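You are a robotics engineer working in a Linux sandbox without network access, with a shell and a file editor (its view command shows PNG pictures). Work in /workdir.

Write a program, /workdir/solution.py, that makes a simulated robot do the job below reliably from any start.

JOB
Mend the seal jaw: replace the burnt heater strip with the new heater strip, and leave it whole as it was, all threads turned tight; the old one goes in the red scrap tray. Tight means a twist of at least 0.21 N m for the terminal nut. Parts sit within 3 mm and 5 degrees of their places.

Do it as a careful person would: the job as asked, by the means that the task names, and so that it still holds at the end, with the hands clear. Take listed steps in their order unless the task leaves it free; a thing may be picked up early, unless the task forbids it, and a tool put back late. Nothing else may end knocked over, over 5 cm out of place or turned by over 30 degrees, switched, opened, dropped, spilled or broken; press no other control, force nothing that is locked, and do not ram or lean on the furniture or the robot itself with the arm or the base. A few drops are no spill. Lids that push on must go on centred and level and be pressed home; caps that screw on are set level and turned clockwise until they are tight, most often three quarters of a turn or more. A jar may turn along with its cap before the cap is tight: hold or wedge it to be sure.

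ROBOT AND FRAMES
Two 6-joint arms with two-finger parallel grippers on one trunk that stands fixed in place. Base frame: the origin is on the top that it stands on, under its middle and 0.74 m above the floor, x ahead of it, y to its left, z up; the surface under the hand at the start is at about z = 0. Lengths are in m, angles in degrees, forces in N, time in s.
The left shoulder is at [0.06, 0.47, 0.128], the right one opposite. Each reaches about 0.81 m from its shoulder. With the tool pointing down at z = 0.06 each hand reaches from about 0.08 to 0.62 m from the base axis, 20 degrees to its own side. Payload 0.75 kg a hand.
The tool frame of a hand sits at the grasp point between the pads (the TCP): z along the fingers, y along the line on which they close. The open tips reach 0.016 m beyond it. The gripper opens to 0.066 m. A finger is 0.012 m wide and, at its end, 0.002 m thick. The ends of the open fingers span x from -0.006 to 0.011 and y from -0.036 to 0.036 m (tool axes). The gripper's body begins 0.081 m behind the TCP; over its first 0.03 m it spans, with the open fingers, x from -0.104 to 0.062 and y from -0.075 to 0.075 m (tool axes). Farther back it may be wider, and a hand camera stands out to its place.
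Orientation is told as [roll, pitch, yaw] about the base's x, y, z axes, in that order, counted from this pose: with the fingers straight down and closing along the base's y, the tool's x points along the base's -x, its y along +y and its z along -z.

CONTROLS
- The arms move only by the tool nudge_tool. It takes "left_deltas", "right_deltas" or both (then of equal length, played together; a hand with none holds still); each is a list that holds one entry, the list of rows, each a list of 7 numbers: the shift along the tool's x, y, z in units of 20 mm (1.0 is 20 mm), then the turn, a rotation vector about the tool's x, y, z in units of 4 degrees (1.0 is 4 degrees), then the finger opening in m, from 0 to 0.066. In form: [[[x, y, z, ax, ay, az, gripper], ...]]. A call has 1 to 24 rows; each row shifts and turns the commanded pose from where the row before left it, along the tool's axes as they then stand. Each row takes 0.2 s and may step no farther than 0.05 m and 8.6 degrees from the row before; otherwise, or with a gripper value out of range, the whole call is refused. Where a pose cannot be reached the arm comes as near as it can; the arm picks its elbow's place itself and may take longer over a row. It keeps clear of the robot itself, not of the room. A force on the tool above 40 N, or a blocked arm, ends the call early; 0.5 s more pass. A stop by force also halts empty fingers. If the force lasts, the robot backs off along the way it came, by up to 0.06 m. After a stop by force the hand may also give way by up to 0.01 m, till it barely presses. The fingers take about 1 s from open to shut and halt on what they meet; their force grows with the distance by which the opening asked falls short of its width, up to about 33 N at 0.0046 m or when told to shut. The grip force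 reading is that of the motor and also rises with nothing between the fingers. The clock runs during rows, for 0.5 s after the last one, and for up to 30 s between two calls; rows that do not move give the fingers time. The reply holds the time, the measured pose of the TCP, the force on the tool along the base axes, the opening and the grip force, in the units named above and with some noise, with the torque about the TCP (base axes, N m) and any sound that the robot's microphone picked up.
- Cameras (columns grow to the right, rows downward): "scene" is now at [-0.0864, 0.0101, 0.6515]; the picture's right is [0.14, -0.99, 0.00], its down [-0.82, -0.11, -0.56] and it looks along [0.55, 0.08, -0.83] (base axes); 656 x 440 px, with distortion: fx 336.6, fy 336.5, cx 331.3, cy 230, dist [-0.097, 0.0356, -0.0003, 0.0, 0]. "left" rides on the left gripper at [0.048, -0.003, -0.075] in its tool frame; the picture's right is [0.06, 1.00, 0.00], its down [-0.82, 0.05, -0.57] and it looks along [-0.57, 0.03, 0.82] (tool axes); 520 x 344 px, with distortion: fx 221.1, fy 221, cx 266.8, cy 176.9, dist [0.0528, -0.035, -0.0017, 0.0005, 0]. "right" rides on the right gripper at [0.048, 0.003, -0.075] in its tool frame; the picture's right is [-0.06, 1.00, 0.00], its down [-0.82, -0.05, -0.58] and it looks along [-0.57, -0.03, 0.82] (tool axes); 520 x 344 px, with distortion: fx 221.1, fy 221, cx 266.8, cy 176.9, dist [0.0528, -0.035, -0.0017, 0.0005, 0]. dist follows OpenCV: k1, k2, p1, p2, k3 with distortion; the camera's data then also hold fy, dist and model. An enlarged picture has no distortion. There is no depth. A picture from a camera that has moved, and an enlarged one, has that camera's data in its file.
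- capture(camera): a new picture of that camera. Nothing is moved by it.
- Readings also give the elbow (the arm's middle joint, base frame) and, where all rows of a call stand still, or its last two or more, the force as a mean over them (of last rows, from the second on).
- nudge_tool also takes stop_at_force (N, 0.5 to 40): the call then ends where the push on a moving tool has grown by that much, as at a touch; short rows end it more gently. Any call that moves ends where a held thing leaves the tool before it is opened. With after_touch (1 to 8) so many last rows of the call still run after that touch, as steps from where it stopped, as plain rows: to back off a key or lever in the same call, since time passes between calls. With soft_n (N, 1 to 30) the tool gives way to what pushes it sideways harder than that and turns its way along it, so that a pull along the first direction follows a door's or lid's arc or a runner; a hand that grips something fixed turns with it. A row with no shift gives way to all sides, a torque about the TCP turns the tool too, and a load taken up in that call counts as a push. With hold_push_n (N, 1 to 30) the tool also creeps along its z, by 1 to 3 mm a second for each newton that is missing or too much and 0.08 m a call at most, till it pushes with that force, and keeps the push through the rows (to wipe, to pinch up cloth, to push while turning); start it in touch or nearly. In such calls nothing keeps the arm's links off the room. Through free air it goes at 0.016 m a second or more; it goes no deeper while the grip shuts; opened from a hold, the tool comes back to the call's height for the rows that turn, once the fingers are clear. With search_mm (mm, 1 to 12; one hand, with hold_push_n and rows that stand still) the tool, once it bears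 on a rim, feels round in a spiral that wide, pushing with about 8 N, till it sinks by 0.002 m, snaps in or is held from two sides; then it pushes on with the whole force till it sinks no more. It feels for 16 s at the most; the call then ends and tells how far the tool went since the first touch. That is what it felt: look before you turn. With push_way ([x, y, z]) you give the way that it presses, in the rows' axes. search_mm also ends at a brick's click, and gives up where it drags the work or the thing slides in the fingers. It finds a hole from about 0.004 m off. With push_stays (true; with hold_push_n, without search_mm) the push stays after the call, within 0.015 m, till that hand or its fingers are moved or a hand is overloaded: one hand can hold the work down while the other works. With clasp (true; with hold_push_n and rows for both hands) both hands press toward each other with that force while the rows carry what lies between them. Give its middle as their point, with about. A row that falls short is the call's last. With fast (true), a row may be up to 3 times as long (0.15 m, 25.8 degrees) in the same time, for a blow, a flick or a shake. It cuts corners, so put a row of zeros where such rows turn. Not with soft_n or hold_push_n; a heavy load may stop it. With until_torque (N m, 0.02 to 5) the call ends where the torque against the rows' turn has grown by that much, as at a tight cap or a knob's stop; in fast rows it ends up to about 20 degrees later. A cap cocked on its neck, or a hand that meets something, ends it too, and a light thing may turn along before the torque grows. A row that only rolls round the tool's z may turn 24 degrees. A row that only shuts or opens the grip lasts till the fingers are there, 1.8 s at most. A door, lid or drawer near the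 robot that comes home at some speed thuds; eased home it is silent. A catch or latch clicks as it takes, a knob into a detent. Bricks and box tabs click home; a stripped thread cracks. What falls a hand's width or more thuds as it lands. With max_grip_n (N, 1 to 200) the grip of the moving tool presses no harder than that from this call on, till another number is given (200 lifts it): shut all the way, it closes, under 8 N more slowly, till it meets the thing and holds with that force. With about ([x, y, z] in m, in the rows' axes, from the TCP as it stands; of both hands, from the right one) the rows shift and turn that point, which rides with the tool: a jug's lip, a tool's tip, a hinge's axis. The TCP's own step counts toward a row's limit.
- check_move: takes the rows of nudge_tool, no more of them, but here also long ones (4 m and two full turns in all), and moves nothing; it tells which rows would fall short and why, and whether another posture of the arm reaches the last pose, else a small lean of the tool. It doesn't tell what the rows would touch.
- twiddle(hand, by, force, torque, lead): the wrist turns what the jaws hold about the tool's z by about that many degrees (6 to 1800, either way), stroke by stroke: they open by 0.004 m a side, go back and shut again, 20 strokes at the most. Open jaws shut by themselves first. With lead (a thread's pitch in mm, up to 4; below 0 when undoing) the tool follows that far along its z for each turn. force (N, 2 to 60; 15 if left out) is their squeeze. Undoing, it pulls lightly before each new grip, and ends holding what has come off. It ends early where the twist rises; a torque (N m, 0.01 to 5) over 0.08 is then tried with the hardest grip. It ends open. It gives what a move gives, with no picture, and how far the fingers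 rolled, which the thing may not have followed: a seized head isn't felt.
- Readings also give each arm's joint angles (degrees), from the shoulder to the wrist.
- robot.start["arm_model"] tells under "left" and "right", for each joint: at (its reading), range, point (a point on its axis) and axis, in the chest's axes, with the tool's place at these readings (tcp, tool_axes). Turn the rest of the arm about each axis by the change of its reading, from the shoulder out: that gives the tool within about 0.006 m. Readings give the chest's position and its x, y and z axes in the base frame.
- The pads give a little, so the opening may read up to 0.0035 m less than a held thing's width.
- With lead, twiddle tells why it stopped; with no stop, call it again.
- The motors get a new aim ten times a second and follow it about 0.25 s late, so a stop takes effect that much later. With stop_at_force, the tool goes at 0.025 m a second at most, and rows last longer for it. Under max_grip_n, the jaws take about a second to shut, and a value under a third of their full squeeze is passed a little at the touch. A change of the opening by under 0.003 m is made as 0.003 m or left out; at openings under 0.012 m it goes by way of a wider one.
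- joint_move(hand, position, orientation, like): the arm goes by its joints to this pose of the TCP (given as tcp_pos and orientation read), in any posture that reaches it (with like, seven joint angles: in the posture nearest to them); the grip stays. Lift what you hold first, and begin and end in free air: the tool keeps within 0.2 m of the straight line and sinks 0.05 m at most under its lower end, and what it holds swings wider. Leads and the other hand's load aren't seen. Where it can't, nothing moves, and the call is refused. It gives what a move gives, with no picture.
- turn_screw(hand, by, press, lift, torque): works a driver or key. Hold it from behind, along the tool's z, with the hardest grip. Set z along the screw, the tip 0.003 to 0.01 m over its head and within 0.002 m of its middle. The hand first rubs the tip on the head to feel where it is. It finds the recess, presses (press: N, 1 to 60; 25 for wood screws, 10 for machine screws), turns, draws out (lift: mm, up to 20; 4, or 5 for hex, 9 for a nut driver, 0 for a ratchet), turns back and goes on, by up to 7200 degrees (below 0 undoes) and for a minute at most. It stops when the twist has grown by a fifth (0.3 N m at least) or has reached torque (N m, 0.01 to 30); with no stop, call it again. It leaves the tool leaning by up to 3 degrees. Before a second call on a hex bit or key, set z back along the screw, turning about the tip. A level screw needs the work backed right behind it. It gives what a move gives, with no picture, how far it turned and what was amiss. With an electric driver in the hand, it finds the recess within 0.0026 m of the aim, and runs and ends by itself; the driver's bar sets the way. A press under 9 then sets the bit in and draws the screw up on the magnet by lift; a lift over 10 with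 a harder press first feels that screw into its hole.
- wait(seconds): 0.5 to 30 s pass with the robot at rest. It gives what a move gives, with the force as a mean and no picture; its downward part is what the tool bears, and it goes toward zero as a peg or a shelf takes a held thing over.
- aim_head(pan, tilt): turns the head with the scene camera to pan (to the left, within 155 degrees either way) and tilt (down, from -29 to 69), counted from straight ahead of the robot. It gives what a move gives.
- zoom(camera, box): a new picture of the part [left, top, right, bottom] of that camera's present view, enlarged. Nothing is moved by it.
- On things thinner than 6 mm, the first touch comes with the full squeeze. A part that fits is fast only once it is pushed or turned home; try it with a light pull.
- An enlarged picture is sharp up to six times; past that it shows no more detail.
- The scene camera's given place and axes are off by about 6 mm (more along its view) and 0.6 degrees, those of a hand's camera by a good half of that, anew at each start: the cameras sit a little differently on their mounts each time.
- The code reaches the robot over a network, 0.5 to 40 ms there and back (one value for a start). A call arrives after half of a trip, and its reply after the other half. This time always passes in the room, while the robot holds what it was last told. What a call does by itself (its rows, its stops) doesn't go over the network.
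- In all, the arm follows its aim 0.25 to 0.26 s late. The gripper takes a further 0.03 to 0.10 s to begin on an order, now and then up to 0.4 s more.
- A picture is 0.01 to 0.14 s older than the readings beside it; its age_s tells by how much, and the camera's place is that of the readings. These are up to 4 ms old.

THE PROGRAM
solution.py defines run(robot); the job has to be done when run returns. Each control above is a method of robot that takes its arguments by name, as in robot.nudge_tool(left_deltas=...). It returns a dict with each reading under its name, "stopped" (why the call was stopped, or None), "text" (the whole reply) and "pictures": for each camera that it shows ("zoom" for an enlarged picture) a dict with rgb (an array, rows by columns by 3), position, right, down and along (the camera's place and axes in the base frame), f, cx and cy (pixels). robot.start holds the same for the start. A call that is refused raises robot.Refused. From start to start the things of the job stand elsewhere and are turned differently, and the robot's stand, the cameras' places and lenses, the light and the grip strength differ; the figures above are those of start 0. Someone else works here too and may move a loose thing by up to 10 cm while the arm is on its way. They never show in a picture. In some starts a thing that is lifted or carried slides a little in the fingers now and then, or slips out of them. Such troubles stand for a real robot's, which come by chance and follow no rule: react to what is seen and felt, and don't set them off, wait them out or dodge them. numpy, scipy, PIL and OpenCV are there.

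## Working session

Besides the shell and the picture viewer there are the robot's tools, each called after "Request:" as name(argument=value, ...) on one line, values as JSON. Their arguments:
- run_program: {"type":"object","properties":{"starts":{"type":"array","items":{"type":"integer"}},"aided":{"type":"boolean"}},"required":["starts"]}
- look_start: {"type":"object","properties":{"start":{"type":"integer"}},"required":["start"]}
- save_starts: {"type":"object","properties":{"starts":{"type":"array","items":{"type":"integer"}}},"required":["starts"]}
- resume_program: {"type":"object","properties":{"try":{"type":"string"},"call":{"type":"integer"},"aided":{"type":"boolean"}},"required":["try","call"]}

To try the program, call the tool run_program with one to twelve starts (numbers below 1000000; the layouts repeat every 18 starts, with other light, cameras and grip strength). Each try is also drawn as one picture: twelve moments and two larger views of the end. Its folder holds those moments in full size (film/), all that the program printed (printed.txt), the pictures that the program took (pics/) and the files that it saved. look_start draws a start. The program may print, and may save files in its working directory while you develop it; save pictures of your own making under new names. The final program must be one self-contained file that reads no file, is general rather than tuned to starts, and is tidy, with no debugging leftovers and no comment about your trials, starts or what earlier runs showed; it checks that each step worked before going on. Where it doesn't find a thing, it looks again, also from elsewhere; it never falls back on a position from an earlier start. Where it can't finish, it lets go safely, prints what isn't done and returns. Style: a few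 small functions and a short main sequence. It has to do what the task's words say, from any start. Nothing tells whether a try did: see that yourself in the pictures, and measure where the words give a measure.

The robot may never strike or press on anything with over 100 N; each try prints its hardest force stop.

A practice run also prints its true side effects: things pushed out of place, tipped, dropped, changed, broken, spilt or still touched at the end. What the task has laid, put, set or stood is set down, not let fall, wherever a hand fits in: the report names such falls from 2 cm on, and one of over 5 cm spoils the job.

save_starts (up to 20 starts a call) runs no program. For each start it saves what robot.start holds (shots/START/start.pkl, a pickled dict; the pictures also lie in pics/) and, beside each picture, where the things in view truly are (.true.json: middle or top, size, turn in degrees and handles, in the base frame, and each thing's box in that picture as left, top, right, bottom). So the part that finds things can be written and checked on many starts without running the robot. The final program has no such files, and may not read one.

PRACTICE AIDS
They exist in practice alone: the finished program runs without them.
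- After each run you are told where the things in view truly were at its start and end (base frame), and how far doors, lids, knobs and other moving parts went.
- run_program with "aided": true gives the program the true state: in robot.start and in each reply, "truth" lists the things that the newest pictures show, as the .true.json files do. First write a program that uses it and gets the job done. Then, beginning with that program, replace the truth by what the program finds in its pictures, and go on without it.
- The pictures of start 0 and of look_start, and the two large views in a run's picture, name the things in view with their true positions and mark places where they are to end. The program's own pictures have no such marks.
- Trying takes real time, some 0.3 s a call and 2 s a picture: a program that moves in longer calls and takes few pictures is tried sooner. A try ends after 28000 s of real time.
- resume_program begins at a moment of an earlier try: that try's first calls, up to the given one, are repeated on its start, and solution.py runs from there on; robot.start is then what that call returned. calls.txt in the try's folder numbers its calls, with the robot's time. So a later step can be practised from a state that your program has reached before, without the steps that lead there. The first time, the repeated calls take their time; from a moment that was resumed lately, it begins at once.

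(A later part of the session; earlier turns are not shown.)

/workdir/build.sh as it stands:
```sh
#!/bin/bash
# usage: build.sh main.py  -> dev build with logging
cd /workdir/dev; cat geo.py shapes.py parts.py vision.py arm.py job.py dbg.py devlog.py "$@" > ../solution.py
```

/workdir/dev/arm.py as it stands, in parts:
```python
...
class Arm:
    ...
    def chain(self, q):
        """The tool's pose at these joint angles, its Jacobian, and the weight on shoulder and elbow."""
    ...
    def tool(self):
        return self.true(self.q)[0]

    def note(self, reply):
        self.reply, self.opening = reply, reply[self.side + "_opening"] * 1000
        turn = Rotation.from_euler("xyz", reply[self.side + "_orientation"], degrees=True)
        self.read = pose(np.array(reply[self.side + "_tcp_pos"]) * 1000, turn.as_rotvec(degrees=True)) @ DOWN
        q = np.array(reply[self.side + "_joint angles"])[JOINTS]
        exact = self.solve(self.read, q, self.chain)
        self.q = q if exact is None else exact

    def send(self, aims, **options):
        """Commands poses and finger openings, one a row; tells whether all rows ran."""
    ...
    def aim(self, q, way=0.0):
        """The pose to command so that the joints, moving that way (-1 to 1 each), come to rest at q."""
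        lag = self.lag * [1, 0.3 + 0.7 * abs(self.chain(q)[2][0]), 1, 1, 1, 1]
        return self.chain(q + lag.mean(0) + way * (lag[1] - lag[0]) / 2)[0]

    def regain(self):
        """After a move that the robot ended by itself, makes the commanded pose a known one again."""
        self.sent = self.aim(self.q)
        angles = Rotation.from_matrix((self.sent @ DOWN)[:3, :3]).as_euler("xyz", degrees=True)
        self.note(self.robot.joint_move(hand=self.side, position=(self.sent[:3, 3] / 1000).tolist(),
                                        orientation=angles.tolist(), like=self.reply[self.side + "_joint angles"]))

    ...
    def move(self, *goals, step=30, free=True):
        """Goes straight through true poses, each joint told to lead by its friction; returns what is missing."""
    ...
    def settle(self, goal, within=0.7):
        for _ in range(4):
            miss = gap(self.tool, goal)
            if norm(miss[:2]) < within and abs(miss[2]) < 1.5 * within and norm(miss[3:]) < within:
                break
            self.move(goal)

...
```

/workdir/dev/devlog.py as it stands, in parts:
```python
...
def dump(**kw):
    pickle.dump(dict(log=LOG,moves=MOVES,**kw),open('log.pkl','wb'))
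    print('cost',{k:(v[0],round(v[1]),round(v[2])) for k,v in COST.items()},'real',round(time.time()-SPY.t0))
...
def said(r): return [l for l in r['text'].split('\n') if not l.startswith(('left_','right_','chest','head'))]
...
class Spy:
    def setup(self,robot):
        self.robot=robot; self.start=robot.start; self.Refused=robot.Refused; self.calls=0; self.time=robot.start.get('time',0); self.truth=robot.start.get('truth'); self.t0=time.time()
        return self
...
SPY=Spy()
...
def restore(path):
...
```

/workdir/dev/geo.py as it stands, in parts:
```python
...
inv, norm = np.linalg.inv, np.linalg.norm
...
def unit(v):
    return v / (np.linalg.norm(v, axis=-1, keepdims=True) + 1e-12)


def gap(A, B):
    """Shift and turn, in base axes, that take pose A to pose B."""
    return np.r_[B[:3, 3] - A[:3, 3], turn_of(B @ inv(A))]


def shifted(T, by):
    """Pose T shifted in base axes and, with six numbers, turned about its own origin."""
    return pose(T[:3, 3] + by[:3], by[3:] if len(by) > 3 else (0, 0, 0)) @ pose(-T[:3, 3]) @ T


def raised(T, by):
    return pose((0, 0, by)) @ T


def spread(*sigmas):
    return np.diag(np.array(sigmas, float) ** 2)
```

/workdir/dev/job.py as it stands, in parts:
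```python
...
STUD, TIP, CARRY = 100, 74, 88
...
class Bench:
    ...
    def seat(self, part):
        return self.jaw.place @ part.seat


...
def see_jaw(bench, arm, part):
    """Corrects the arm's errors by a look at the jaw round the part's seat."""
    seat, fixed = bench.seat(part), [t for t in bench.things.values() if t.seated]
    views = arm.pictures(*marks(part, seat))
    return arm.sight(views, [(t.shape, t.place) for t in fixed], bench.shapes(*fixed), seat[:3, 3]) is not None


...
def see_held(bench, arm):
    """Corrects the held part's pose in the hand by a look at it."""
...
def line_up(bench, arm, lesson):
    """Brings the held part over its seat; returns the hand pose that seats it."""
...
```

```bash
cd /workdir/dev; cat arm.py
```

```text
# ---------------------------------------------------------------- an arm with its camera

DOWN = pose(turn=(0, 180, 0))
JOINTS = [0, 1, 3, 4, 5, 6]


def rolled(T, by):
    """Hand poses from T on that turn the last joint, counterclockwise as seen from above, and pause."""
    n = int(abs(by) / 23.9) + 1
    return [T @ pose(turn=(0, 0, -by * min(k / n, 1))) for k in range(n + 2)]


class Trouble(Exception):
    """A step did not work."""


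class Arm:
    """Moves in spite of joint friction, and learns from sightings how far its readings are off."""

    def __init__(self, robot, side):
        self.robot, self.side, self.sign = robot, side, 1 if side == "left" else -1
        model, chest = robot.start["arm_model"][side], np.array(robot.start["chest position"])
        self.rest, self.range = np.array(model["at"])[JOINTS], np.array(model["range"])[JOINTS]
        self.axes = unit(np.array(model["axis"])[JOINTS])
        self.points = (np.array(model["point"])[JOINTS] + chest) * 1000
        self.zero = pose((np.array(model["tcp"]) + chest) * 1000)
        self.zero[:3, :3] = Rotation.from_matrix(np.array(model["tool_axes"]).T).as_matrix()
        self.lag = np.array([[-0.12, -2.0, -0.8, 0.0, -0.1, -0.18], [0.12, -0.4, 0.0, 0.28, 0.25, 0.18]])
        self.error = np.zeros(14)
        self.doubt = spread(0.7, 0.7, 0.7, 2, 2, 3, 0.5, 0.5, 6, 6, 3, 1.2, 1.2, 0.6)
        self.note(robot.start)
        self.sent, self.grip = self.read, 66.0
        self.load, self.held = None, None
        self.lens = View(robot.start["pictures"][side])
        self.mount = self.told_mount = inv(self.read) @ self.lens.told

    def chain(self, q):
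        """The tool's pose at these joint angles, its Jacobian, and the weight on shoulder and elbow."""
        T, axes, points = np.eye(4), [], []
        for axis, point, angle in zip(self.axes, self.points, q - self.rest):
            axes.append(T[:3, :3] @ axis)
            points.append(carry(T, point))
            T = T @ pose(point, axis * angle) @ pose(-point)
        T = T @ self.zero
        J = np.c_[np.cross(axes, T[:3, 3] - points) * np.pi / 180, axes].T
        return T, J, J[2, 1:3] / 8

    def true(self, q):
        """The tool's true pose at these readings, and how it depends on the errors.

        The errors are six joint offsets, two sags, a shift of the arm's foot and one of its tool.
        """
        load = self.chain(q)[2]
        T, J, _ = self.chain(q + self.error[:6] + np.r_[0, self.error[6:8] * load, 0, 0, 0])
        T = pose(self.error[8:11]) @ T @ pose(self.error[11:])
        return T, np.c_[J, J[:, 1:3] * load, np.eye(6, 3), np.eye(6, 3) @ T[:3, :3]]

    def solve(self, goal, q, model):
        """The joint angles near q at which the model gives this pose; None if there are none."""
        for _ in range(25):
            T, J = model(q)[:2]
            step = np.linalg.lstsq(J[:, :6], gap(T, goal), rcond=1e-6)[0]
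            q = q + step * min(1, 15 / (abs(step).max() + 1e-9))
            if abs(step).max() < 0.005:
                return q
        return None

    def room(self, wrist):
        """The margin with which the wrist can be at these points: not stretched, folded or at the mast."""
        shoulder, out = self.points[1], wrist - self.points[1]
        span = norm(out[..., :2], axis=-1)
        past = np.clip(-(out[..., :2] @ shoulder[:2]) / span ** 2, 0, 1)
        mast = norm(shoulder[:2] + out[..., :2] * past[..., None], axis=-1)
        return np.min([594 - norm(out, axis=-1), span - 140, mast - 172], axis=0)

    @property
    def tool(self):
        return self.true(self.q)[0]

    def note(self, reply):
        self.reply, self.opening = reply, reply[self.side + "_opening"] * 1000
        turn = Rotation.from_euler("xyz", reply[self.side + "_orientation"], degrees=True)
        self.read = pose(np.array(reply[self.side + "_tcp_pos"]) * 1000, turn.as_rotvec(degrees=True)) @ DOWN
        q = np.array(reply[self.side + "_joint angles"])[JOINTS]
        exact = self.solve(self.read, q, self.chain)
        self.q = q if exact is None else exact

    def send(self, aims, **options):
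        """Commands poses and finger openings, one a row; tells whether all rows ran."""
        for k in range(0, len(aims), 24):
            rows = []
            for aim in aims[k:k + 24]:
                aim, self.grip = (self.sent, aim) if np.isscalar(aim) else (aim, self.grip)
                step, self.sent = inv(self.sent) @ aim, aim
                rows.append(np.r_[step[:3, 3] / 20, turn_of(step) / 4, self.grip / 1000].round(7).tolist())
            self.note(self.robot.nudge_tool(**{self.side + "_deltas": [rows]}, **options))
            if self.reply["stopped"] or "out of reach" in self.reply["text"]:
                DEBUG_STOP(self)
                self.regain()
                return False
        return True

    def aim(self, q, way=0.0):
        """The pose to command so that the joints, moving that way (-1 to 1 each), come to rest at q."""
        lag = self.lag * [1, 0.3 + 0.7 * abs(self.chain(q)[2][0]), 1, 1, 1, 1]
        return self.chain(q + lag.mean(0) + way * (lag[1] - lag[0]) / 2)[0]

    def regain(self):
        """After a move that the robot ended by itself, makes the commanded pose a known one again."""
        self.sent = self.aim(self.q)
        angles = Rotation.from_matrix((self.sent @ DOWN)[:3, :3]).as_euler("xyz", degrees=True)
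        self.note(self.robot.joint_move(hand=self.side, position=(self.sent[:3, 3] / 1000).tolist(),
                                        orientation=angles.tolist(), like=self.reply[self.side + "_joint angles"]))

    def line(self, start, goal, step, ease):
        """Poses along a straight line, turning the way that keeps the last joint in its range."""
        shift = goal[:3, 3] - start[:3, 3]
        yaw = np.diff([(yaw_of(T) + 60 * self.sign + 180) % 360 for T in (start, goal)])[0]
        lean = gap(pose(turn=(0, 0, yaw)) @ start, goal)[3:]
        n = int(max(norm(shift) / step, (abs(yaw) + norm(lean)) / 6.5)) + 1
        parts = list(np.arange(1, n) / n) + [1 - 0.3 / n] * ease + [1]
        self.drift(norm(shift) / 100 + abs(yaw) / 90)
        return [shifted(shifted(start, np.r_[shift, 0, 0, yaw] * k), np.r_[0, 0, 0, lean] * k) for k in parts]

    def move(self, *goals, step=30, free=True):
        """Goes straight through true poses, each joint told to lead by its friction; returns what is missing."""
        q, aims = self.q, []
        for start, goal in zip((self.tool,) + goals, goals):
            first = q
            for via in self.line(start, goal, step, goal is goals[-1]):
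                before, q = q, self.solve(via, q, self.true)
                if q is None:
                    raise Trouble("a place is out of reach")
                way = np.tanh((q - before) / (norm(q - before) + 1e-9) * norm(q - first) / 0.06)
                aims.append(self.aim(q, way))
        q0 = self.q
        ran = self.send(aims + aims[-1:] + [self.aim(q)])
        DEBUG_MOVE(self, q0, before, q, self.solve(aims[-1], q, self.chain), ran and free)
        if ran and free:
            short = 0.25 * np.clip(q - self.q, -0.6, 0.6) * (abs(way) > 0.8)
            self.lag = self.lag + short * np.where([way < 0, way > 0], 1, 0.4)
        return gap(self.tool, goals[-1])

    def drift(self, amount):
        """The errors are less well known after the posture has changed."""
        self.doubt = self.doubt + spread(*[0.2] * 6, *[0] * 5, 0.3, 0.3, 0.1) * amount

    def settle(self, goal, within=0.7):
        for _ in range(4):
            miss = gap(self.tool, goal)
            if norm(miss[:2]) < within and abs(miss[2]) < 1.5 * within and norm(miss[3:]) < within:
                break
            self.move(goal)

    def picture(self, box=None):
        reply = self.robot.zoom(camera=self.side, box=box) if box else self.robot.capture(camera=self.side)
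        view = View(next(iter(reply["pictures"].values())))
        q = self.solve(view.told @ inv(self.told_mount), self.q, self.chain)
        self.q = self.q if q is None else q
        return view

    def pictures(self, *points):
        """The hand camera's whole view, and enlarged ones round those of the points that it shows."""
        views, size = [self.picture()], np.array(self.lens.rgb.shape[1::-1])
        for point in carry(inv(self.tool @ self.mount), points):
            if self.lens.shows(point, 12):
                half = np.clip(45 * self.lens.f[0] / norm(point), 45, 110) * np.array([1.2, 0.8])
                middle = np.clip(self.lens.pixels(point), half, size - half)
                views.append(self.picture(np.r_[middle - half, middle + half].astype(int).tolist()))
        return views

    def calibrate(self):
        """Finds where the camera sits on the hand from where it sees the fingertips."""
        views = [self.picture(), self.picture([150, 90, 380, 242])]
        hand = inv(self.mount)
        x, share, _ = fit(views, [(fingers(self.opening, "finger"), hand)], [], hand, spread(3, 3, 3, 0.3, 0.3, 0.3))
        if share > 0.75:
            self.mount = inv(hand @ pose(x[:3], x[3:]))
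        return share > 0.75

    def match(self, views, sought, others, pivot, doubt):
        """Fits things, given in the base frame, to pictures of the hand's camera."""
        to_camera = inv(self.tool @ self.mount)
        others = others + [(fingers(self.opening), self.tool)]
        seen = [[(shape, to_camera @ T) for shape, T in group] for group in (sought, others)]
        x, share, left = fit(views, *seen, to_camera @ pivot, doubt)
        DEBUG(self, "fit", views, seen, to_camera @ pivot, x, share, left)
        return x, share, left

    def sight(self, views, sought, others, near, loose=np.zeros((6, 6))):
        """Corrects the arm's errors by a look at things whose own place has the doubt loose.

        Returns the motion that corrects their place, or None if they are not seen there.
        """
        tool, H = self.true(self.q)
        H = np.block([[np.eye(3), np.cross(near - tool[:3, 3], np.eye(3)).T * -np.pi / 180],
                      [np.zeros((3, 3)), np.eye(3)]]) @ -H
        doubt = H @ self.doubt @ H.T + loose + spread(0.2, 0.2, 0.3, 0.3, 0.3, 0.1)
        x, share, left = self.match(views, sought, others, pose(near), doubt)
        if share < 0.6:
            return None
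        gain, own = self.doubt @ H.T @ inv(doubt), loose @ inv(doubt) @ x
        self.error = self.error + gain @ x
        self.doubt = self.doubt - gain @ (doubt - left) @ gain.T
        return pose(near + own[:3], own[3:]) @ pose(-near)
```

```bash
cd /workdir/dev; cat job.py; cat e8.py; cat cheat.py; cat devlog.py; cat dbg.py
```

```text
# ---------------------------------------------------------------- the things on the bench

STUD, TIP, CARRY = 100, 74, 88
PITCH, TURNS, STROKE = 1.0, 6, 165


class Thing:
    """A thing with its believed place; a part also has a seat on the jaw and a way to be held."""

    def __init__(self, name, shape, width=0, hold=0, seat=(0, 0, 0)):
        self.name, self.shape, self.width, self.hold, self.seat = name, shape, width, hold, pose(seat)
        self.round = seat[1] != 0
        self.place = self.spot = None
        self.seated = True


class Bench:
    def __init__(self, robot, arms):
        self.robot, self.arms = robot, arms
        things = [Thing("jaw", BASE), Thing("scrap tray", TRAY),
                  Thing("burnt strip", BURNT, 14, 16, (0, 0, 36)), Thing("new strip", STRIP, 14, 16, (0, 0, 36)),
                  Thing("cover", COVER, 19.4, 28, (0, 0, 36)), Thing("frame", FRAME, 44, 17, (0, 0, 46))]
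        for side, y in (("left", STUD), ("right", -STUD)):
            things += [Thing(side + " bush", BUSH, 17.6, 18, (0, y, 54)), Thing(side + " nut", NUT, 29.7, 18, (0, y, 66))]
        self.things = {thing.name: thing for thing in things}
        self.jaw = things[0]

    def shapes(self, *but):
        for arm in self.arms:
            if arm.load:
                arm.load.place = arm.tool @ arm.held
        return [(t.shape, t.place) for t in self.things.values() if t.place is not None and t not in but]

    def seat(self, part):
        return self.jaw.place @ part.seat


def hand_pose(at, yaw):
    return pose(at, (0, 0, yaw)) @ DOWN


def grips(arm, part):
    """Hand poses in the part's frame that close across its middle, the most upright first."""
    leans = [(0, a) for a in range(7 if part.round else 1)] + [(-a * arm.sign, 0) for a in (4, 8, 12, 16, 20)]
    return [pose((0, 0, part.hold - 16 + norm(lean) / 12), (*lean, 0)) @ hand_pose((0, 0, 16), -90 * arm.sign)
            for lean in leans]


def facing(arm, part, place):
    """The same place of a symmetric part, counted so that the hand's camera is on the arm's own side."""
    yaw = yaw_of(place)
    wanted = 0 if part.round else (yaw - 30 * arm.sign + 90) % 180 - 90 + 30 * arm.sign
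    return place @ pose(turn=(0, 0, wanted - yaw))


def wrists(arm, part, grip, place):
    """Where the wrist is while the part lies at that place, and while it is carried over it."""
    low = carry(facing(arm, part, place) @ grip, (0, 0, -200))
    return np.array([low, low + (0, 0, CARRY - place[2, 3])])


def choose_grip(bench, part, *places):
    """The arm and the most upright grip that serve all these places, or None."""
    ways = [(k, -arm.room(wrists(arm, part, grip, places[-1])).min(), arm, grip)
            for arm in bench.arms for k, grip in enumerate(grips(arm, part))
            if all(arm.room(wrists(arm, part, grip, T)).min() > 0 for T in places)]
    return min(ways, key=lambda way: way[:2])[2:] if ways else None


def travel(arm, goal, height):
    """Up to a safe height of the grasp point, over, and down to the goal."""
    start = arm.tool
    top = max(height, min(start[2, 3], goal[2, 3]))
    ways = [raised(T, top - T[2, 3]) for T in (start, goal) if T[2, 3] < top - 3]
    arm.move(*ways, goal)


def withdraw(arm):
    travel(arm, hand_pose((250, 360 * arm.sign, 250), 0), 120)


def make_way(bench, arm):
    for other in bench.arms:
        if other is not arm and other.tool[1, 3] * other.sign < 340:
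            withdraw(other)


def marks(part, place):
    """The points of a part that tell most about its place."""
    return carry(place, [(0, y, 8) for y in ((0,) if part.round else (-90, 0, 90))])


def see_jaw(bench, arm, part):
    """Corrects the arm's errors by a look at the jaw round the part's seat."""
    seat, fixed = bench.seat(part), [t for t in bench.things.values() if t.seated]
    views = arm.pictures(*marks(part, seat))
    return arm.sight(views, [(t.shape, t.place) for t in fixed], bench.shapes(*fixed), seat[:3, 3]) is not None


def see_part(bench, arm, part, slack):
    """Looks at a part that lies flat within slack (mm) of its believed place, and corrects that place."""
    loose = spread(slack, slack, 0.2, 0.1, 0.1, 0.01 if part.round else slack / 2)
    views = arm.pictures(*marks(part, part.place))
    motion = arm.sight(views, [(part.shape, part.place)], bench.shapes(part), part.place[:3, 3], loose)
    if motion is not None:
        part.place = motion @ part.place
    return motion is not None


def see_held(bench, arm):
    """Corrects the held part's pose in the hand by a look at it."""
    part = arm.load
    views, others = arm.pictures(*marks(part, arm.tool @ arm.held)), bench.shapes(part)
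    doubt = spread(0.5, 2, 2, 2, 1, 0.01 if part.round else 1.5)
    x, share, _ = arm.match(views, [(part.shape, part.place)], others, part.place, doubt)
    if share > 0.5:
        arm.held = arm.held @ pose(x[:3], x[3:])
    return share > 0.5


def approach(bench, arm, part, grip):
    """Brings the open fingers round the part, looking at it on the way down."""
    make_way(bench, arm)
    arm.grip = min(part.width + 16, 66)
    part.place = facing(arm, part, part.place)
    travel(arm, raised(part.place @ grip, 40), 112)
    for height, slack in ((14, 5), (0, 1)):
        if part.seated:
            see_jaw(bench, arm, part)
        else:
            see_part(bench, arm, part, slack)
        arm.move(raised(part.place @ grip, height))
    arm.settle(part.place @ grip)


def take(bench, arm, part, grip):
    approach(bench, arm, part, grip)
    arm.send([0])
    arm.load, arm.held = part, inv(arm.tool) @ part.place
    note("shut", part.name, arm.opening, gap(part.place @ grip, arm.tool))
    miss = arm.move(raised(arm.tool, CARRY - part.place[2, 3] if part.seated else 30), step=12, free=False)
    note("lifted", arm.opening, miss)
    part.seated = False
    see_held(bench, arm)


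def unscrew(bench, arm, nut, grip):
    """Turns the nut off its stud stroke by stroke, and keeps hold of it."""
    approach(bench, arm, nut, grip)
    wide, held = arm.grip, inv(arm.tool) @ nut.place
    if arm.sign > 0:
        arm.send(rolled(arm.sent, STROKE))
    for turned in range(STROKE, 360 * (TURNS + 3), STROKE):
        back = rolled(raised(arm.sent, PITCH * STROKE / 360), -STROKE)
        arm.send([wide] + back + [0] + back[-3::-1])
        note("stroke", turned, arm.opening, gap(nut.place, arm.tool)[:3])
        if turned > 360 * TURNS:
            before = arm.tool
            if arm.move(raised(before, 11), free=False)[2] < 6:
                break
            arm.move(before, free=False)
    else:
        raise Trouble(f"the {nut.name} does not come off")
    arm.move(raised(arm.tool, 10), free=False)
    if arm.sign > 0:
        arm.send(rolled(arm.sent, -STROKE))
    arm.load, arm.held, nut.seated = nut, held, False
    see_held(bench, arm)


def release(arm, place):
    part, arm.load = arm.load, None
    part.place = place
    arm.send([min(part.width + 16, 66)])
    arm.move(raised(arm.tool, 36))


def lay_down(bench, arm, place):
    part = arm.load
    goal = facing(arm, part, place) @ inv(arm.held)
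    travel(arm, raised(goal, 20), CARRY + part.hold)
    miss = arm.move(raised(goal, -3), step=8, free=False)
    note("down", part.name, miss, arm.opening)
    release(arm, facing(arm, part, place))
    see_part(bench, arm, part, 2)


def feel_down(arm, goal, within):
    """Lowers the held part to a hand pose; where it rests on a rim, circles until it slips in."""
    press = raised(goal, -4)
    arm.move(press, step=3, free=False)
    for radius in (1.5, 3, 4.5):
        note("   feel", gap(goal, arm.tool))
        if arm.tool[2, 3] - goal[2, 3] < within:
            return True
        turns = np.linspace(0, 1, 21)
        size = np.minimum(radius - 1.5 + 6 * turns, radius)
        ring = np.c_[size * np.cos(turns * 7), size * np.sin(turns * 7), 0 * turns]
        arm.move(*[shifted(press, by) for by in ring], free=False)
        arm.move(press, free=False)
    note("   feel", gap(goal, arm.tool))
    return arm.tool[2, 3] - goal[2, 3] < within


def line_up(bench, arm, lesson):
    """Brings the held part over its seat; returns the hand pose that seats it."""
    part, seat = arm.load, bench.seat(arm.load)
    arm.error, arm.doubt = lesson
    travel(arm, raised(seat @ inv(arm.held), CARRY - seat[2, 3]), CARRY + part.hold)
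    if part.round and arm.sign > 0 and "nut" in part.name:
        arm.send(rolled(arm.sent, STROKE))
        seat = seat @ pose(turn=(0, 0, STROKE))
    see_held(bench, arm)
    see_jaw(bench, arm, part)
    note("held", arm.held[:3, 3], turn_of(arm.held @ DOWN))
    return seat @ inv(arm.held)


def fit_on(bench, arm, lesson):
    part, seat = arm.load, bench.seat(arm.load)
    goal = line_up(bench, arm, lesson)
    rim = 10 if part.name == "cover" else TIP - seat[2, 3]
    arm.settle(raised(goal, rim + 5), 0.6)
    note("above", gap(raised(goal, rim + 5), arm.tool))
    if not (feel_down(arm, raised(goal, rim - 5), 2) and feel_down(arm, goal, 2)):
        raise Trouble("blocked")
    part.seated = True
    release(arm, seat)
    see_part(bench, arm, part, 1.5)
    note("seated", gap(seat, part.place))


def plan_spots(bench):
    """Chooses a free place on the table for each part that goes back on, near its seat."""
    grid = np.stack(np.meshgrid(np.arange(0, 600, 5), np.arange(-500, 500, 5), indexing="ij"), -1)
    taken = np.zeros(grid.shape[:2], np.uint8)

    def mark(shape, place, margin):
        outline = cv2.convexHull(((carry(place, np.vstack([s.points for s in shape]))[:, 1::-1] - (-500, 0)) / 5).astype(np.int32))
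        cv2.fillConvexPoly(taken, outline, 1)
        cv2.polylines(taken, [outline], True, 1, 1 + 2 * margin // 5)

    for thing in bench.things.values():
        if thing is bench.jaw or not thing.seated:
            mark(thing.shape, thing.place, 35)
    taken[(norm(grid, axis=-1) < 80) | (grid[..., 0] < 60) | (grid[..., 0] > bench.jaw.place[0, 3] + 130)] = 1
    for name in ("frame", "cover", "left nut", "right nut", "left bush", "right bush"):
        part = bench.things[name]
        seat, size = bench.seat(part), np.ptp(np.vstack([s.points for s in part.shape]), axis=0)
        free = cv2.dilate(taken, np.ones((size[:2] // 10 * 2 + 1).astype(int))) == 0
        arm, grip = choose_grip(bench, part, seat)
        free &= arm.room(np.dstack([grid, 0 * taken])[:, :, None] + wrists(arm, part, grip, pose())).min(-1) > 8
        cost = np.where(free, norm(grid - seat[:2, 3], axis=-1), np.inf)
        if not free.any():
            raise Trouble(f"there is no room to lay down the {name}")
        part.spot = pose((*grid[np.unravel_index(cost.argmin(), cost.shape)], 0))
        mark(part.shape, part.spot, 28)

def run(robot):
    robot=SPY.setup(robot)
    bench=Bench(robot,[Arm(robot,'left'),Arm(robot,'right')]); T=bench.things
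    try:
        survey(bench); plan_spots(bench)
        for a in bench.arms: a.regain(); withdraw(a); note(a.calibrate(),a.mount[:3,3])
        for n in ('left nut','left bush','right nut','right bush','frame','cover','burnt strip'):
            p=T[n]; spot=raised(T['scrap tray'].place,4) if 'burnt' in n else p.spot
            a,g=choose_grip(bench,p,spot,p.place); note(n,a.side,turn_of(g@DOWN))
            (unscrew if 'nut' in n else take)(bench,a,p,g)
            lay_down(bench,a,spot); note(p.place[:3,3],truth(n.split()[-1]))
            checkpoint(bench,n+' parked')
        for n in ('new strip','cover','frame','right bush','left bush'):
            p=T[n]; seat=bench.seat(p); a,g=choose_grip(bench,p,p.place,seat); note(n,a.side,turn_of(g@DOWN))
            make_way(bench,a); a.grip=p.width+16; travel(a,raised(seat@g,30),112); see_jaw(bench,a,p); lesson=(a.error.copy(),a.doubt.copy())
            if n=='new strip':
                travel(a,raised(facing(a,p,p.place)@g,60),112); robot.capture(camera='scene'); c=truth('new')[0]; note(c); p.place=pose((c[1][0]*1000,c[1][1]*1000,0),(0,0,c[2]+90))
            take(bench,a,p,g); a.lesson=lesson; checkpoint(bench,n+' held')
            fit_on(bench,a,lesson); note(truth(n.split()[-1])); checkpoint(bench,n+' on')
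    except Trouble as e: print(e)
    finally:
        dump()
def survey(bench):
    T={t['name']:t for t in SPY.truth if 'centre' in t}
    flat=lambda t: pose(np.array(t['centre'])*[1000,1000,0],(0,0,t['yaw']+90))
    bench.jaw.place=flat(T['clamp frame'])
    for t in bench.things.values(): t.place=bench.seat(t)
    for n,k in (('scrap tray','red scrap tray'),('new strip','new heater strip')):
        bench.things[n].place=flat(T[k]); bench.things[n].seated=False
import pickle, time, os
LOG=[]; COST={}
def DEBUG(arm,tag,views,seen,pivot,x,share,left):
    M=pivot@pose(x[:3],x[3:])@inv(pivot)
    names='+'.join(NAMES.get(id(s),'?') for s,T in seen[0])[:24]
    k=SPY.calls
    note(f'  [{k}] t={SPY.time} {names} share {share:.2f} x',x,'sd',np.sqrt(np.diag(left)))
    LOG.append(dict(tag=tag,call=k,side=arm and arm.side,views=[dict(v.__dict__,rgb=v.rgb.astype(np.uint8),tones=None) for v in views],
        seen=[[(NAMES.get(id(s),'?'),T) for s,T in g] for g in seen],M=M,pivot=pivot,x=x,share=share,left=left,
        q=arm and arm.q,mount=arm and arm.mount,tool=arm and arm.tool,opening=arm and arm.opening))
    sheet([overlay(v,[(s,M@T) for s,T in seen[0]],seen[1],1,f'{k} {names} {share:.2f}') for v in views],f'fit{k:04d}_{len(LOG)%10}.jpg',len(views))
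def note(*a):
    with open('notes.txt','a') as f: print(*a,file=f)
def DEBUG_STOP(arm): note('!!',SPY.calls,said(arm.reply))
MOVES=[]
def DEBUG_MOVE(arm,q0,before,q,cmd,free): MOVES.append(dict(call=SPY.calls,side=arm.side,q0=q0,before=before,goal=q,cmd=cmd,got=arm.q,free=free,load=arm.load and arm.load.name))
def dump(**kw):
    pickle.dump(dict(log=LOG,moves=MOVES,**kw),open('log.pkl','wb'))
    print('cost',{k:(v[0],round(v[1]),round(v[2])) for k,v in COST.items()},'real',round(time.time()-SPY.t0))
def truth(*names):
    return [(t['name'],t['centre'],t['yaw'],t['tilt']) for t in SPY.truth or [] if any(n in t['name'] for n in names) and 'centre' in t]
def said(r): return [l for l in r['text'].split('\n') if not l.startswith(('left_','right_','chest','head'))]
NAMES={id(v):k for k,v in globals().items() if k.isupper() and isinstance(v,list) and v and isinstance(v[0],Solid)}
class Spy:
    def setup(self,robot):
        self.robot=robot; self.start=robot.start; self.Refused=robot.Refused; self.calls=0; self.time=robot.start.get('time',0); self.truth=robot.start.get('truth'); self.t0=time.time()
        return self
    def __getattr__(self,name):
        f=getattr(self.__dict__['robot'],name)
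        def g(**kw):
            t=time.time(); r=f(**kw); self.calls+=1
            c=COST.setdefault(name,[0,0,0]); c[0]+=1; c[1]+=time.time()-t; c[2]+=r.get('time',self.time)-self.time
            self.time=r.get('time',self.time); self.truth=r.get('truth') or self.truth
            return r
        return g
SPY=Spy()
def checkpoint(bench,label):
    """Saves the program's state so that a later run can go on from this call."""
    st=dict(calls=SPY.calls,label=label,arms=[{k:v for k,v in a.__dict__.items() if k not in('robot','lens','reply','load')} for a in bench.arms], loads=[a.load and a.load.name for a in bench.arms],
            lens=[a.lens.__dict__ for a in bench.arms],
            things={n:{k:v for k,v in t.__dict__.items() if k in('place','spot','seated')} for n,t in bench.things.items()})
    pickle.dump(st,open(f'state{SPY.calls}.pkl','wb')); note('==',SPY.calls,f't={SPY.time}',label); print('==',SPY.calls,f't={SPY.time}',label)
def restore(path):
    st=pickle.load(open(path,'rb')); SPY.calls=st['calls']; arms=[]
    for d,l in zip(st['arms'],st['lens']):
        a=Arm.__new__(Arm); a.__dict__.update(d); a.robot=SPY; a.reply=SPY.start; a.lens=View.__new__(View); a.lens.__dict__.update(l); arms.append(a)
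    bench=Bench(SPY,arms)
    for n,d in st['things'].items(): bench.things[n].__dict__.update(d)
    for a,n in zip(arms,st.get('loads',[None,None])): a.load=n and bench.things[n]
    return bench
def overlay(view, sought, others, scale=2, extra=None):
    im=cv2.resize(view.rgb.astype(np.uint8),None,fx=scale,fy=scale,interpolation=cv2.INTER_CUBIC)
    points, across, step, weight,_ = outline(view, sought, others)
    if len(points):
        here=view.pixels(points); off,clear=edge_offsets(view,here,across,step,2.5)
        for p,o,c in zip(here,off,clear):
            col=(0,255,0) if abs(o)<1.2 and c>0.3 else (255,0,255)
            q=(p+0.5)*scale-0.5
            cv2.circle(im,(int(round(q[0]*8)),int(round(q[1]*8))),8,col,-1,cv2.LINE_AA,3)
    if extra: cv2.putText(im,extra,(4,18),0,0.6,(255,255,0),2)
    return im
def sheet(ims,out,cols=3):
    h=max(i.shape[0] for i in ims); w=max(i.shape[1] for i in ims)
    W=np.zeros((h*((len(ims)+cols-1)//cols),w*cols,3),np.uint8)
    for k,i in enumerate(ims): W[h*(k//cols):h*(k//cols)+i.shape[0],w*(k%cols):w*(k%cols)+i.shape[1]]=i
    cv2.imwrite(out,W[:,:,::-1])
np.set_printoptions(precision=2,suppress=True,linewidth=200)
def loadpic(path):
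    import json
    d=json.load(open(path.replace('.png','.json'))); d['rgb']=cv2.imread(path)[:,:,::-1].copy(); return d
```

```bash
cd /workdir; cat runs/015_start4/notes.txt | tail -90; ls runs; ls runs/015_start4 | head -100; cat dev/off.py
```

```text
== 198 t=327.5 new strip held
  [202] t=332.0 STRIP share 0.64 x [ 0.   -0.66  0.24  0.05 -0.13 -0.01] sd [0.04 0.41 0.32 0.18 0.46 0.03]
  [205] t=332.0 BASE share 0.96 x [ 0.22  0.21  0.61 -0.17 -0.08  0.01] sd [0.07 0.51 0.22 0.19 0.13 0.05]
held [ 0.29 -0.08 16.42] [ 0.08 -0.1  90.18]
above [ 0.1  -0.69 -1.57 -0.3  -0.   -0.08]
   feel [-0.2   0.07 -4.87 -0.11  0.11 -0.05]
   feel [ 0.1   0.29 -1.51  0.01 -0.07 -0.1 ]
  [216] t=346.7 STRIP share 0.92 x [ 0.48  1.01 -1.3   0.02  0.02  0.03] sd [0.03 0.42 0.36 0.22 0.36 0.02]
seated [ 0.39  0.77 -0.02  0.01 -0.    0.03]
[('new heater strip', [0.251, -0.05, 0.041], -90.0, 0), ('burnt heater strip', [0.361, 0.229, 0.009], -90.0, 0)]
== 216 t=346.7 new strip on
cover right [ 0. -0. 90.]
  [220] t=349.1 BASE+STRIP share 0.87 x [ 0.19 -1.08  0.82  0.14  0.52  0.03] sd [0.02 0.21 0.18 0.11 0.06 0.02]
  [224] t=352.4 COVER share 0.77 x [-0.47  1.23 -1.33 -0.07  0.59 -0.04] sd [0.07 0.38 0.28 0.3  0.21 0.05]
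  [228] t=354.3 COVER share 0.77 x [-0.56  0.21 -0.03  0.02  0.2   0.01] sd [0.05 0.35 0.16 0.2  0.18 0.04]
shut cover 19.2 [ 0.64 -0.18  0.93  0.   -0.06 -0.09]
lifted 19.2 [-0.17 -0.05  0.37  0.12  0.06 -0.1 ]
  [235] t=360.5 COVER share 0.80 x [ 0.72 -1.05  0.46  0.04  0.38 -0.12] sd [0.05 0.33 0.14 0.16 0.19 0.03]
== 235 t=360.5 cover held
  [239] t=363.3 COVER share 0.78 x [ 0.01  0.24 -0.16  0.08 -0.04  0.01] sd [0.06 0.32 0.18 0.19 0.2  0.03]
  [242] t=363.3 BASE+STRIP share 1.00 x [-0.1   0.35  0.4   0.08  0.   -0.01] sd [0.32 1.14 1.32 0.3  0.39 0.19]
held [ 0.63 -0.06 28.63] [-0.42  0.23 90.02]
above [-0.04 -0.47  0.22 -0.17  0.06 -0.08]
   feel [ 0.14 -0.02 -5.36 -0.16  0.18 -0.04]
   feel [ 0.61  0.87 -1.98  0.25 -0.1  -0.04]
  [253] t=376.2 COVER share 0.76 x [ 1.37  1.08 -2.16  0.15  0.49 -0.  ] sd [0.05 0.38 0.22 0.25 0.17 0.04]
seated [ 0.91  0.54 -0.02  0.01  0.02  0.12]
[('seal cover', [0.252, -0.05, 0.047], -90.0, 0)]
== 253 t=376.2 cover on
frame right [ 0. -0. 90.]
  [257] t=378.5 BASE+STRIP+COVER share 0.73 x [-0.34 -1.19  1.93  0.02  0.19  0.1 ] sd [0.02 0.22 0.13 0.1  0.04 0.02]
  [261] t=382.1 FRAME share 0.95 x [ 0.06  1.82 -1.37 -0.4  -0.21  0.13] sd [0.03 0.24 0.14 0.11 0.25 0.02]
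  [265] t=384.1 FRAME share 0.94 x [ 0.21  0.23 -0.19 -0.1  -0.26  0.09] sd [0.03 0.24 0.12 0.09 0.22 0.03]
shut frame 43.1 [ 0.43 -0.55 -0.24  0.15 -0.02 -0.08]
lifted 43.1 [ 0.8   0.9   1.53  0.12 -0.08 -0.14]
  [271] t=389.4 FRAME share 0.91 x [ 0.43 -1.1   0.29 -0.08  0.01 -0.13] sd [0.03 0.2  0.1  0.07 0.23 0.03]
== 271 t=389.4 frame held
  [275] t=392.5 FRAME share 0.94 x [ 0.01 -0.09 -0.02  0.02 -0.03  0.  ] sd [0.03 0.21 0.09 0.07 0.23 0.02]
  [278] t=392.5 BASE+STRIP+COVER share 0.66 x [ 0.23 -1.39  1.49 -0.01  0.1  -0.12] sd [0.07 0.38 0.31 0.18 0.31 0.04]
held [ 0.69 -0.   16.5 ] [ 0.16  0.17 90.05]
above [-0.15 -0.07 -0.85  0.01  0.23 -0.09]
   feel [ 1.06  0.98  2.45  0.43 -0.25 -0.26]
   feel [ 1.43  2.68  2.41  0.94 -0.33 -0.16]
   feel [ 1.91  3.59  2.4   1.04 -0.41  0.14]
   feel [-0.8   3.63 -2.48  0.63 -0.23  0.36]
   feel [-2.03  2.78 -1.86  0.84 -0.    0.04]
  [292] t=423.3 FRAME share 0.96 x [-0.44  3.74 -3.08 -0.23 -0.29  0.15] sd [0.38 0.37 0.63 0.33 0.3  0.21]
seated [ 0.19  2.03 -0.03 -0.01 -0.02 -0.04]
[('clamp frame', [0.25, -0.051, 0.05], -90.0, 0)]
== 292 t=423.3 frame on
right bush right [ 0. -0. 90.]
  [295] t=426.2 BASE+STRIP+COVER+FRAME share 0.74 x [-0.56  1.58  2.67  0.01 -0.51 -0.  ] sd [0.05 0.07 0.18 0.16 0.07 0.05]
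  [298] t=429.8 BUSH share 0.91 x [ 0.1   0.88  0.67  0.13 -0.08  0.  ] sd [0.07 0.15 0.48 0.45 0.38 0.41]
  [301] t=431.5 BUSH share 0.92 x [ 0.19 -0.04 -0.55 -0.01  0.05 -0.  ] sd [0.07 0.16 0.37 0.42 0.38 0.43]
shut right bush 16.1 [-0.22  0.02  0.33 -0.15 -0.22 -0.1 ]
lifted 16.1 [-0.67 -0.36 -1.12 -0.16  0.23  0.08]
  [308] t=438.7 BUSH share 0.89 x [-0.06 -0.7  -0.33 -1.4   0.19 -0.  ] sd [0.15 0.24 0.42 1.   0.84 0.01]
== 308 t=438.7 right bush held
  [311] t=441.6 BUSH share 0.97 x [-0.09 -0.13  0.07 -0.85  0.05 -0.  ] sd [0.13 0.24 0.42 0.82 0.76 0.01]
  [313] t=441.6 BASE+STRIP+COVER+FRAME share 0.75 x [ 0.37 -0.07 -0.15 -0.21 -0.22 -0.04] sd [0.07 0.1  0.23 0.29 0.09 0.08]
held [ 0.81 -0.01 18.58] [ 1.29  2.01 89.89]
above [-0.36  0.05  0.31  0.21 -0.08 -0.  ]
   feel [-0.15 -0.02  3.33  0.42 -0.27  0.01]
   feel [-0.42 -0.29 -3.72  0.12  0.02 -0.26]
   feel [-0.54 -0.21 -0.94  0.03 -0.08 -0.34]
  [323] t=459.3 BUSH share 0.94 x [ 0.18  0.65  0.53  0.14 -0.07  0.  ] sd [0.07 0.16 0.45 0.44 0.35 0.31]
seated [ 0.01  0.19  0.    0.   -0.   -0.  ]
[('ceramic bush', [0.2, 0.139, 0.006], -90.0, 0), ('ceramic bush', [0.25, -0.149, 0.06], -91.0, 0)]
== 323 t=459.3 right bush on
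left bush left [ -0.  -0. -90.]
  [327] t=468.4 BASE+STRIP+COVER+FRAME+B share 0.76 x [-1.14  0.7   1.34  0.12 -0.37 -0.12] sd [0.05 0.07 0.24 0.15 0.07 0.06]
  [330] t=472.1 BUSH share 0.90 x [-0.63 -0.67 -0.8   0.11  0.19  0.03] sd [0.08 0.19 0.5  0.49 0.38 0.42]
  [333] t=473.7 BUSH share 0.92 x [-0.18  0.32 -0.36  0.07  0.1   0.02] sd [0.07 0.18 0.39 0.46 0.38 0.43]
shut left bush 16.1 [ 0.16  0.03 -0.27 -0.02 -0.05 -0.02]
lifted 16.1 [ 0.25 -0.69  0.17  0.04  0.05 -0.02]
  [339] t=479.7 BUSH share 0.53 x [-0.01  0.75 -0.46  0.59 -0.12 -0.  ] sd [0.21 0.47 0.94 1.42 0.89 0.01]
== 339 t=479.7 left bush held
  [342] t=482.4 BUSH share 0.82 x [ 0.    0.07  0.18  0.23 -0.09 -0.  ] sd [0.17 0.36 0.62 1.16 0.85 0.01]
  [344] t=482.4 BASE+STRIP+COVER+FRAME+B share 0.77 x [-0.01 -0.04  0.09  0.28 -0.03 -0.04] sd [0.08 0.08 0.27 0.18 0.1  0.08]
held [ 0.8  -0.18 18.01] [ -0.78   0.54 -90.02]
above [-0.31  0.36 -0.03  0.18 -0.03 -0.14]
   feel [ 0.74 -2.35  3.44 -0.82 -0.33 -0.03]
   feel [ 0.81 -2.28  3.56 -1.23 -0.64  0.05]
   feel [ 1.11 -1.86  3.45 -1.12 -0.53 -0.04]
   feel [ 0.75  0.09 -3.63  0.17 -0.   -0.04]
   feel [ 0.6   0.01 -2.03  0.15  0.03 -0.04]
  [360] t=516.4 BUSH share 0.96 x [ 0.06  0.03  0.25 -0.05  0.03  0.02] sd [0.08 0.33 0.67 0.46 0.4  0.38]
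seated [ 0.    0.06  0.   -0.    0.    0.  ]
[('ceramic bush', [0.25, 0.049, 0.06], -89.0, 0), ('ceramic bush', [0.25, -0.149, 0.06], -91.0, 0)]
== 360 t=516.4 left bush on
002_start1
003_start1
004_start4
005_start4
005_start7
006_start4
007_start4
008_start4
009_start4
010_start4
011_start4
012_start4
013_start4
014_start4
015_start4
calls.txt
film
film.png
fit0011_1.jpg
fit0014_2.jpg
fit0035_3.jpg
fit0041_4.jpg
fit0044_5.jpg
fit0047_6.jpg
fit0054_7.jpg
fit0060_8.jpg
fit0064_9.jpg
fit0067_0.jpg
fit0086_1.jpg
fit0092_2.jpg
fit0095_3.jpg
fit0098_4.jpg
fit0103_5.jpg
fit0109_6.jpg
fit0113_7.jpg
fit0117_8.jpg
fit0124_9.jpg
fit0131_0.jpg
fit0135_1.jpg
fit0139_2.jpg
fit0146_3.jpg
fit0153_4.jpg
fit0158_5.jpg
fit0162_6.jpg
fit0170_7.jpg
fit0177_8.jpg
fit0182_9.jpg
fit0188_0.jpg
fit0192_1.jpg
fit0198_2.jpg
fit0202_3.jpg
fit0205_4.jpg
fit0216_5.jpg
fit0220_6.jpg
fit0224_7.jpg
fit0228_8.jpg
fit0235_9.jpg
fit0239_0.jpg
fit0242_1.jpg
fit0253_2.jpg
fit0257_3.jpg
fit0261_4.jpg
fit0265_5.jpg
fit0271_6.jpg
fit0275_7.jpg
fit0278_8.jpg
fit0292_9.jpg
fit0295_0.jpg
fit0298_1.jpg
fit0301_2.jpg
fit0308_3.jpg
fit0311_4.jpg
fit0313_5.jpg
fit0323_6.jpg
fit0327_7.jpg
fit0330_8.jpg
fit0333_9.jpg
fit0339_0.jpg
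fit0342_1.jpg
fit0344_2.jpg
fit0360_3.jpg
log.pkl
notes.txt
pics
printed.txt
solution.py
state109.pkl
state131.pkl
state153.pkl
state177.pkl
state198.pkl
state216.pkl
state235.pkl
state253.pkl
state271.pkl
state292.pkl
state308.pkl
state323.pkl
state339.pkl
state360.pkl
state41.pkl
state60.pkl
state92.pkl
import pickle,sys
for f in 'geo shapes parts vision arm job dbg'.split(): exec(open(f'/workdir/dev/{f}.py').read())
def mkview(d):
    v=View.__new__(View); v.__dict__.update(d); v.rgb=v.rgb.astype(np.float32); v.tones=tones(v.rgb); return v
def loadlog(*runs): return [e for r in runs for e in pickle.load(open(f'/workdir/runs/{r}/log.pkl','rb'))['log']]
def groups(e): return [[(globals()[n] if n!='?' else fingers(e['opening']),T) for n,T in g] for g in e['seen']]
def mkarm(k,side):
    class R: start=pickle.load(open(f'/workdir/shots/{k}/start.pkl','rb'))
    return Arm(R,side)
```

View /workdir/start0/pics/000_scene.png

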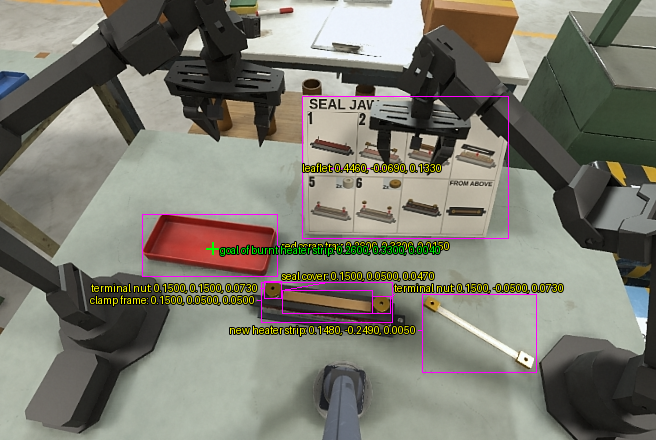

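```bash
cd /workdir/dev; python3 - <<'E'
import re
s=open('arm.py').read()
s=s.replace('''    def move(self, *goals, step=30, free=True):
        """Goes straight through true poses, each joint told to lead by its friction; returns what is missing."""
        q, aims = self.q, []
''','''    def move(self, *goals, step=30, free=True, push=0):
        """Goes straight through true poses, each joint told to lead by its friction; returns what is missing."""
        q, aims = self.q, []
        bend = np.r_[0, -0.105 * push * self.chain(q)[2], 0, 0, 0]
''').replace("aims.append(self.aim(q, way))","aims.append(self.aim(q + bend, way))").replace("aims + aims[-1:] + [self.aim(q)]","aims + aims[-1:] + [self.aim(q + bend)]")
open('arm.py','w').write(s)
E
cat > e9.py <<'E'
def raster(arm,top,reach,push):
    out=unit(np.r_[top[:2,3]-arm.points[1][:2],0]); side=np.cross((0,0,1),out)
    n=int(2*reach/0.8)+1
    pts=[shifted(top,out*r+side*reach*(-1)**k) for k,r in enumerate(np.linspace(-reach,reach,n))]
    arm.move(raised(shifted(top,-out*(reach+1)),1.5),free=False)
    arm.move(*pts,step=reach*2/2.5,free=False,push=push)
    arm.move(top,free=False,push=push)
def run(robot):
    robot=SPY.setup(robot)
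    bench=restore('/workdir/runs/015_start4/state308.pkl'); T=bench.things; a=bench.arms[1]; p=a.load; seat=bench.seat(p)
    try:
        err,d=a.lesson; goal=line_up(bench,a,(err,d+spread(*[0]*8,1,2,2,0,0,0)))
        see_jaw(bench,a,p)
        rim=TIP-seat[2,3]
        for mode in ('direct','raster','builtin'):
          for off in ([(0,0),(0.8,0),(-0.8,0),(0,0.8),(0,-0.8),(1.5,0),(-1.5,0),(0,1.5),(0,-1.5)] if mode=='direct' else [(2,0),(-2,0),(0,2),(0,-2),(1.5,-1.5)]):
            g=shifted(goal,np.r_[off,0]); t0=SPY.time
            a.settle(raised(g,rim+5),0.5); a0=gap(goal,a.tool)
            a.move(raised(g,rim-1),step=3,free=False,push=3); a1=gap(goal,a.tool)
            if mode=='raster':
                top=raised(g,a1[2]); raster(a,top,3,4)
            if mode=='builtin':
                a.send([a.sent],hold_push_n=6,search_mm=5); note(said(a.reply)); 
                if not a.reply['stopped']: a.regain()
            note(mode,off,'above',a0[:3],'touch',a1,'end',gap(goal,a.tool),round(SPY.time-t0,1),a.opening, a.reply['right_ft_force'])
            a.move(raised(a.tool,goal[2,3]+rim+7-a.tool[2,3]),step=8,free=False)
          see_held(bench,a); goal=seat@inv(a.held)
    except Trouble as e: print(e)
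    finally:
        dump()
E
cd ..; ./build.sh cheat.py e9.py
```

```text
(no output)
```

Request:
resume_program(try="015_start4", call=308, aided=true)

```text
start 4: the program ran to its end; ended at 692 s after 137 calls; force stops 0; side effects: sj bush1 is still touched; picture: runs/016_start4/film.png
truly, at the start (base frame, m): new heater strip middle [0.311, -0.311, 0.005], turned -165.0 degrees; seal cover middle [0.25, -0.05, 0.047], turned -90.0 degrees; clamp frame middle [0.25, -0.05, 0.05], turned -90.0 degrees; terminal nut middle [0.25, 0.05, 0.073], turned -90.0 degrees; terminal nut middle [0.25, -0.15, 0.073], turned -90.0 degrees; red scrap tray top [0.36, 0.23, 0.004], turned -90.0 degrees; red scrap tray middle [0.36, 0.23, 0.015], turned -90.0 degrees; leaflet middle [0.58, -0.176, 0.133], turned -93.0 degrees
truly, at the end (base frame, m): new heater strip middle [0.251, -0.05, 0.041], turned -90.0 degrees; seal cover middle [0.251, -0.05, 0.047], turned -90.0 degrees; clamp frame middle [0.25, -0.05, 0.05], turned -90.0 degrees; ceramic bush middle [0.2, 0.139, 0.006], turned -90.0 degrees; ceramic bush middle [0.249, -0.15, 0.088], turned -91.0 degrees; terminal nut middle [0.165, 0.094, 0.008], turned -110.0 degrees; terminal nut middle [0.176, -0.223, 0.008], turned 22.0 degrees; burnt heater strip middle [0.361, 0.229, 0.009], turned -90.0 degrees; red scrap tray top [0.36, 0.23, 0.004], turned -90.0 degrees; red scrap tray middle [0.36, 0.23, 0.015], turned -90.0 degrees; leaflet middle [0.58, -0.176, 0.133], turned -93.0 degrees
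cost {'nudge_tool': (116, 469, 246), 'capture': (6, 8, 0), 'zoom': (6, 4, 0), 'joint_move': (9, 16, 7)} real 503
```

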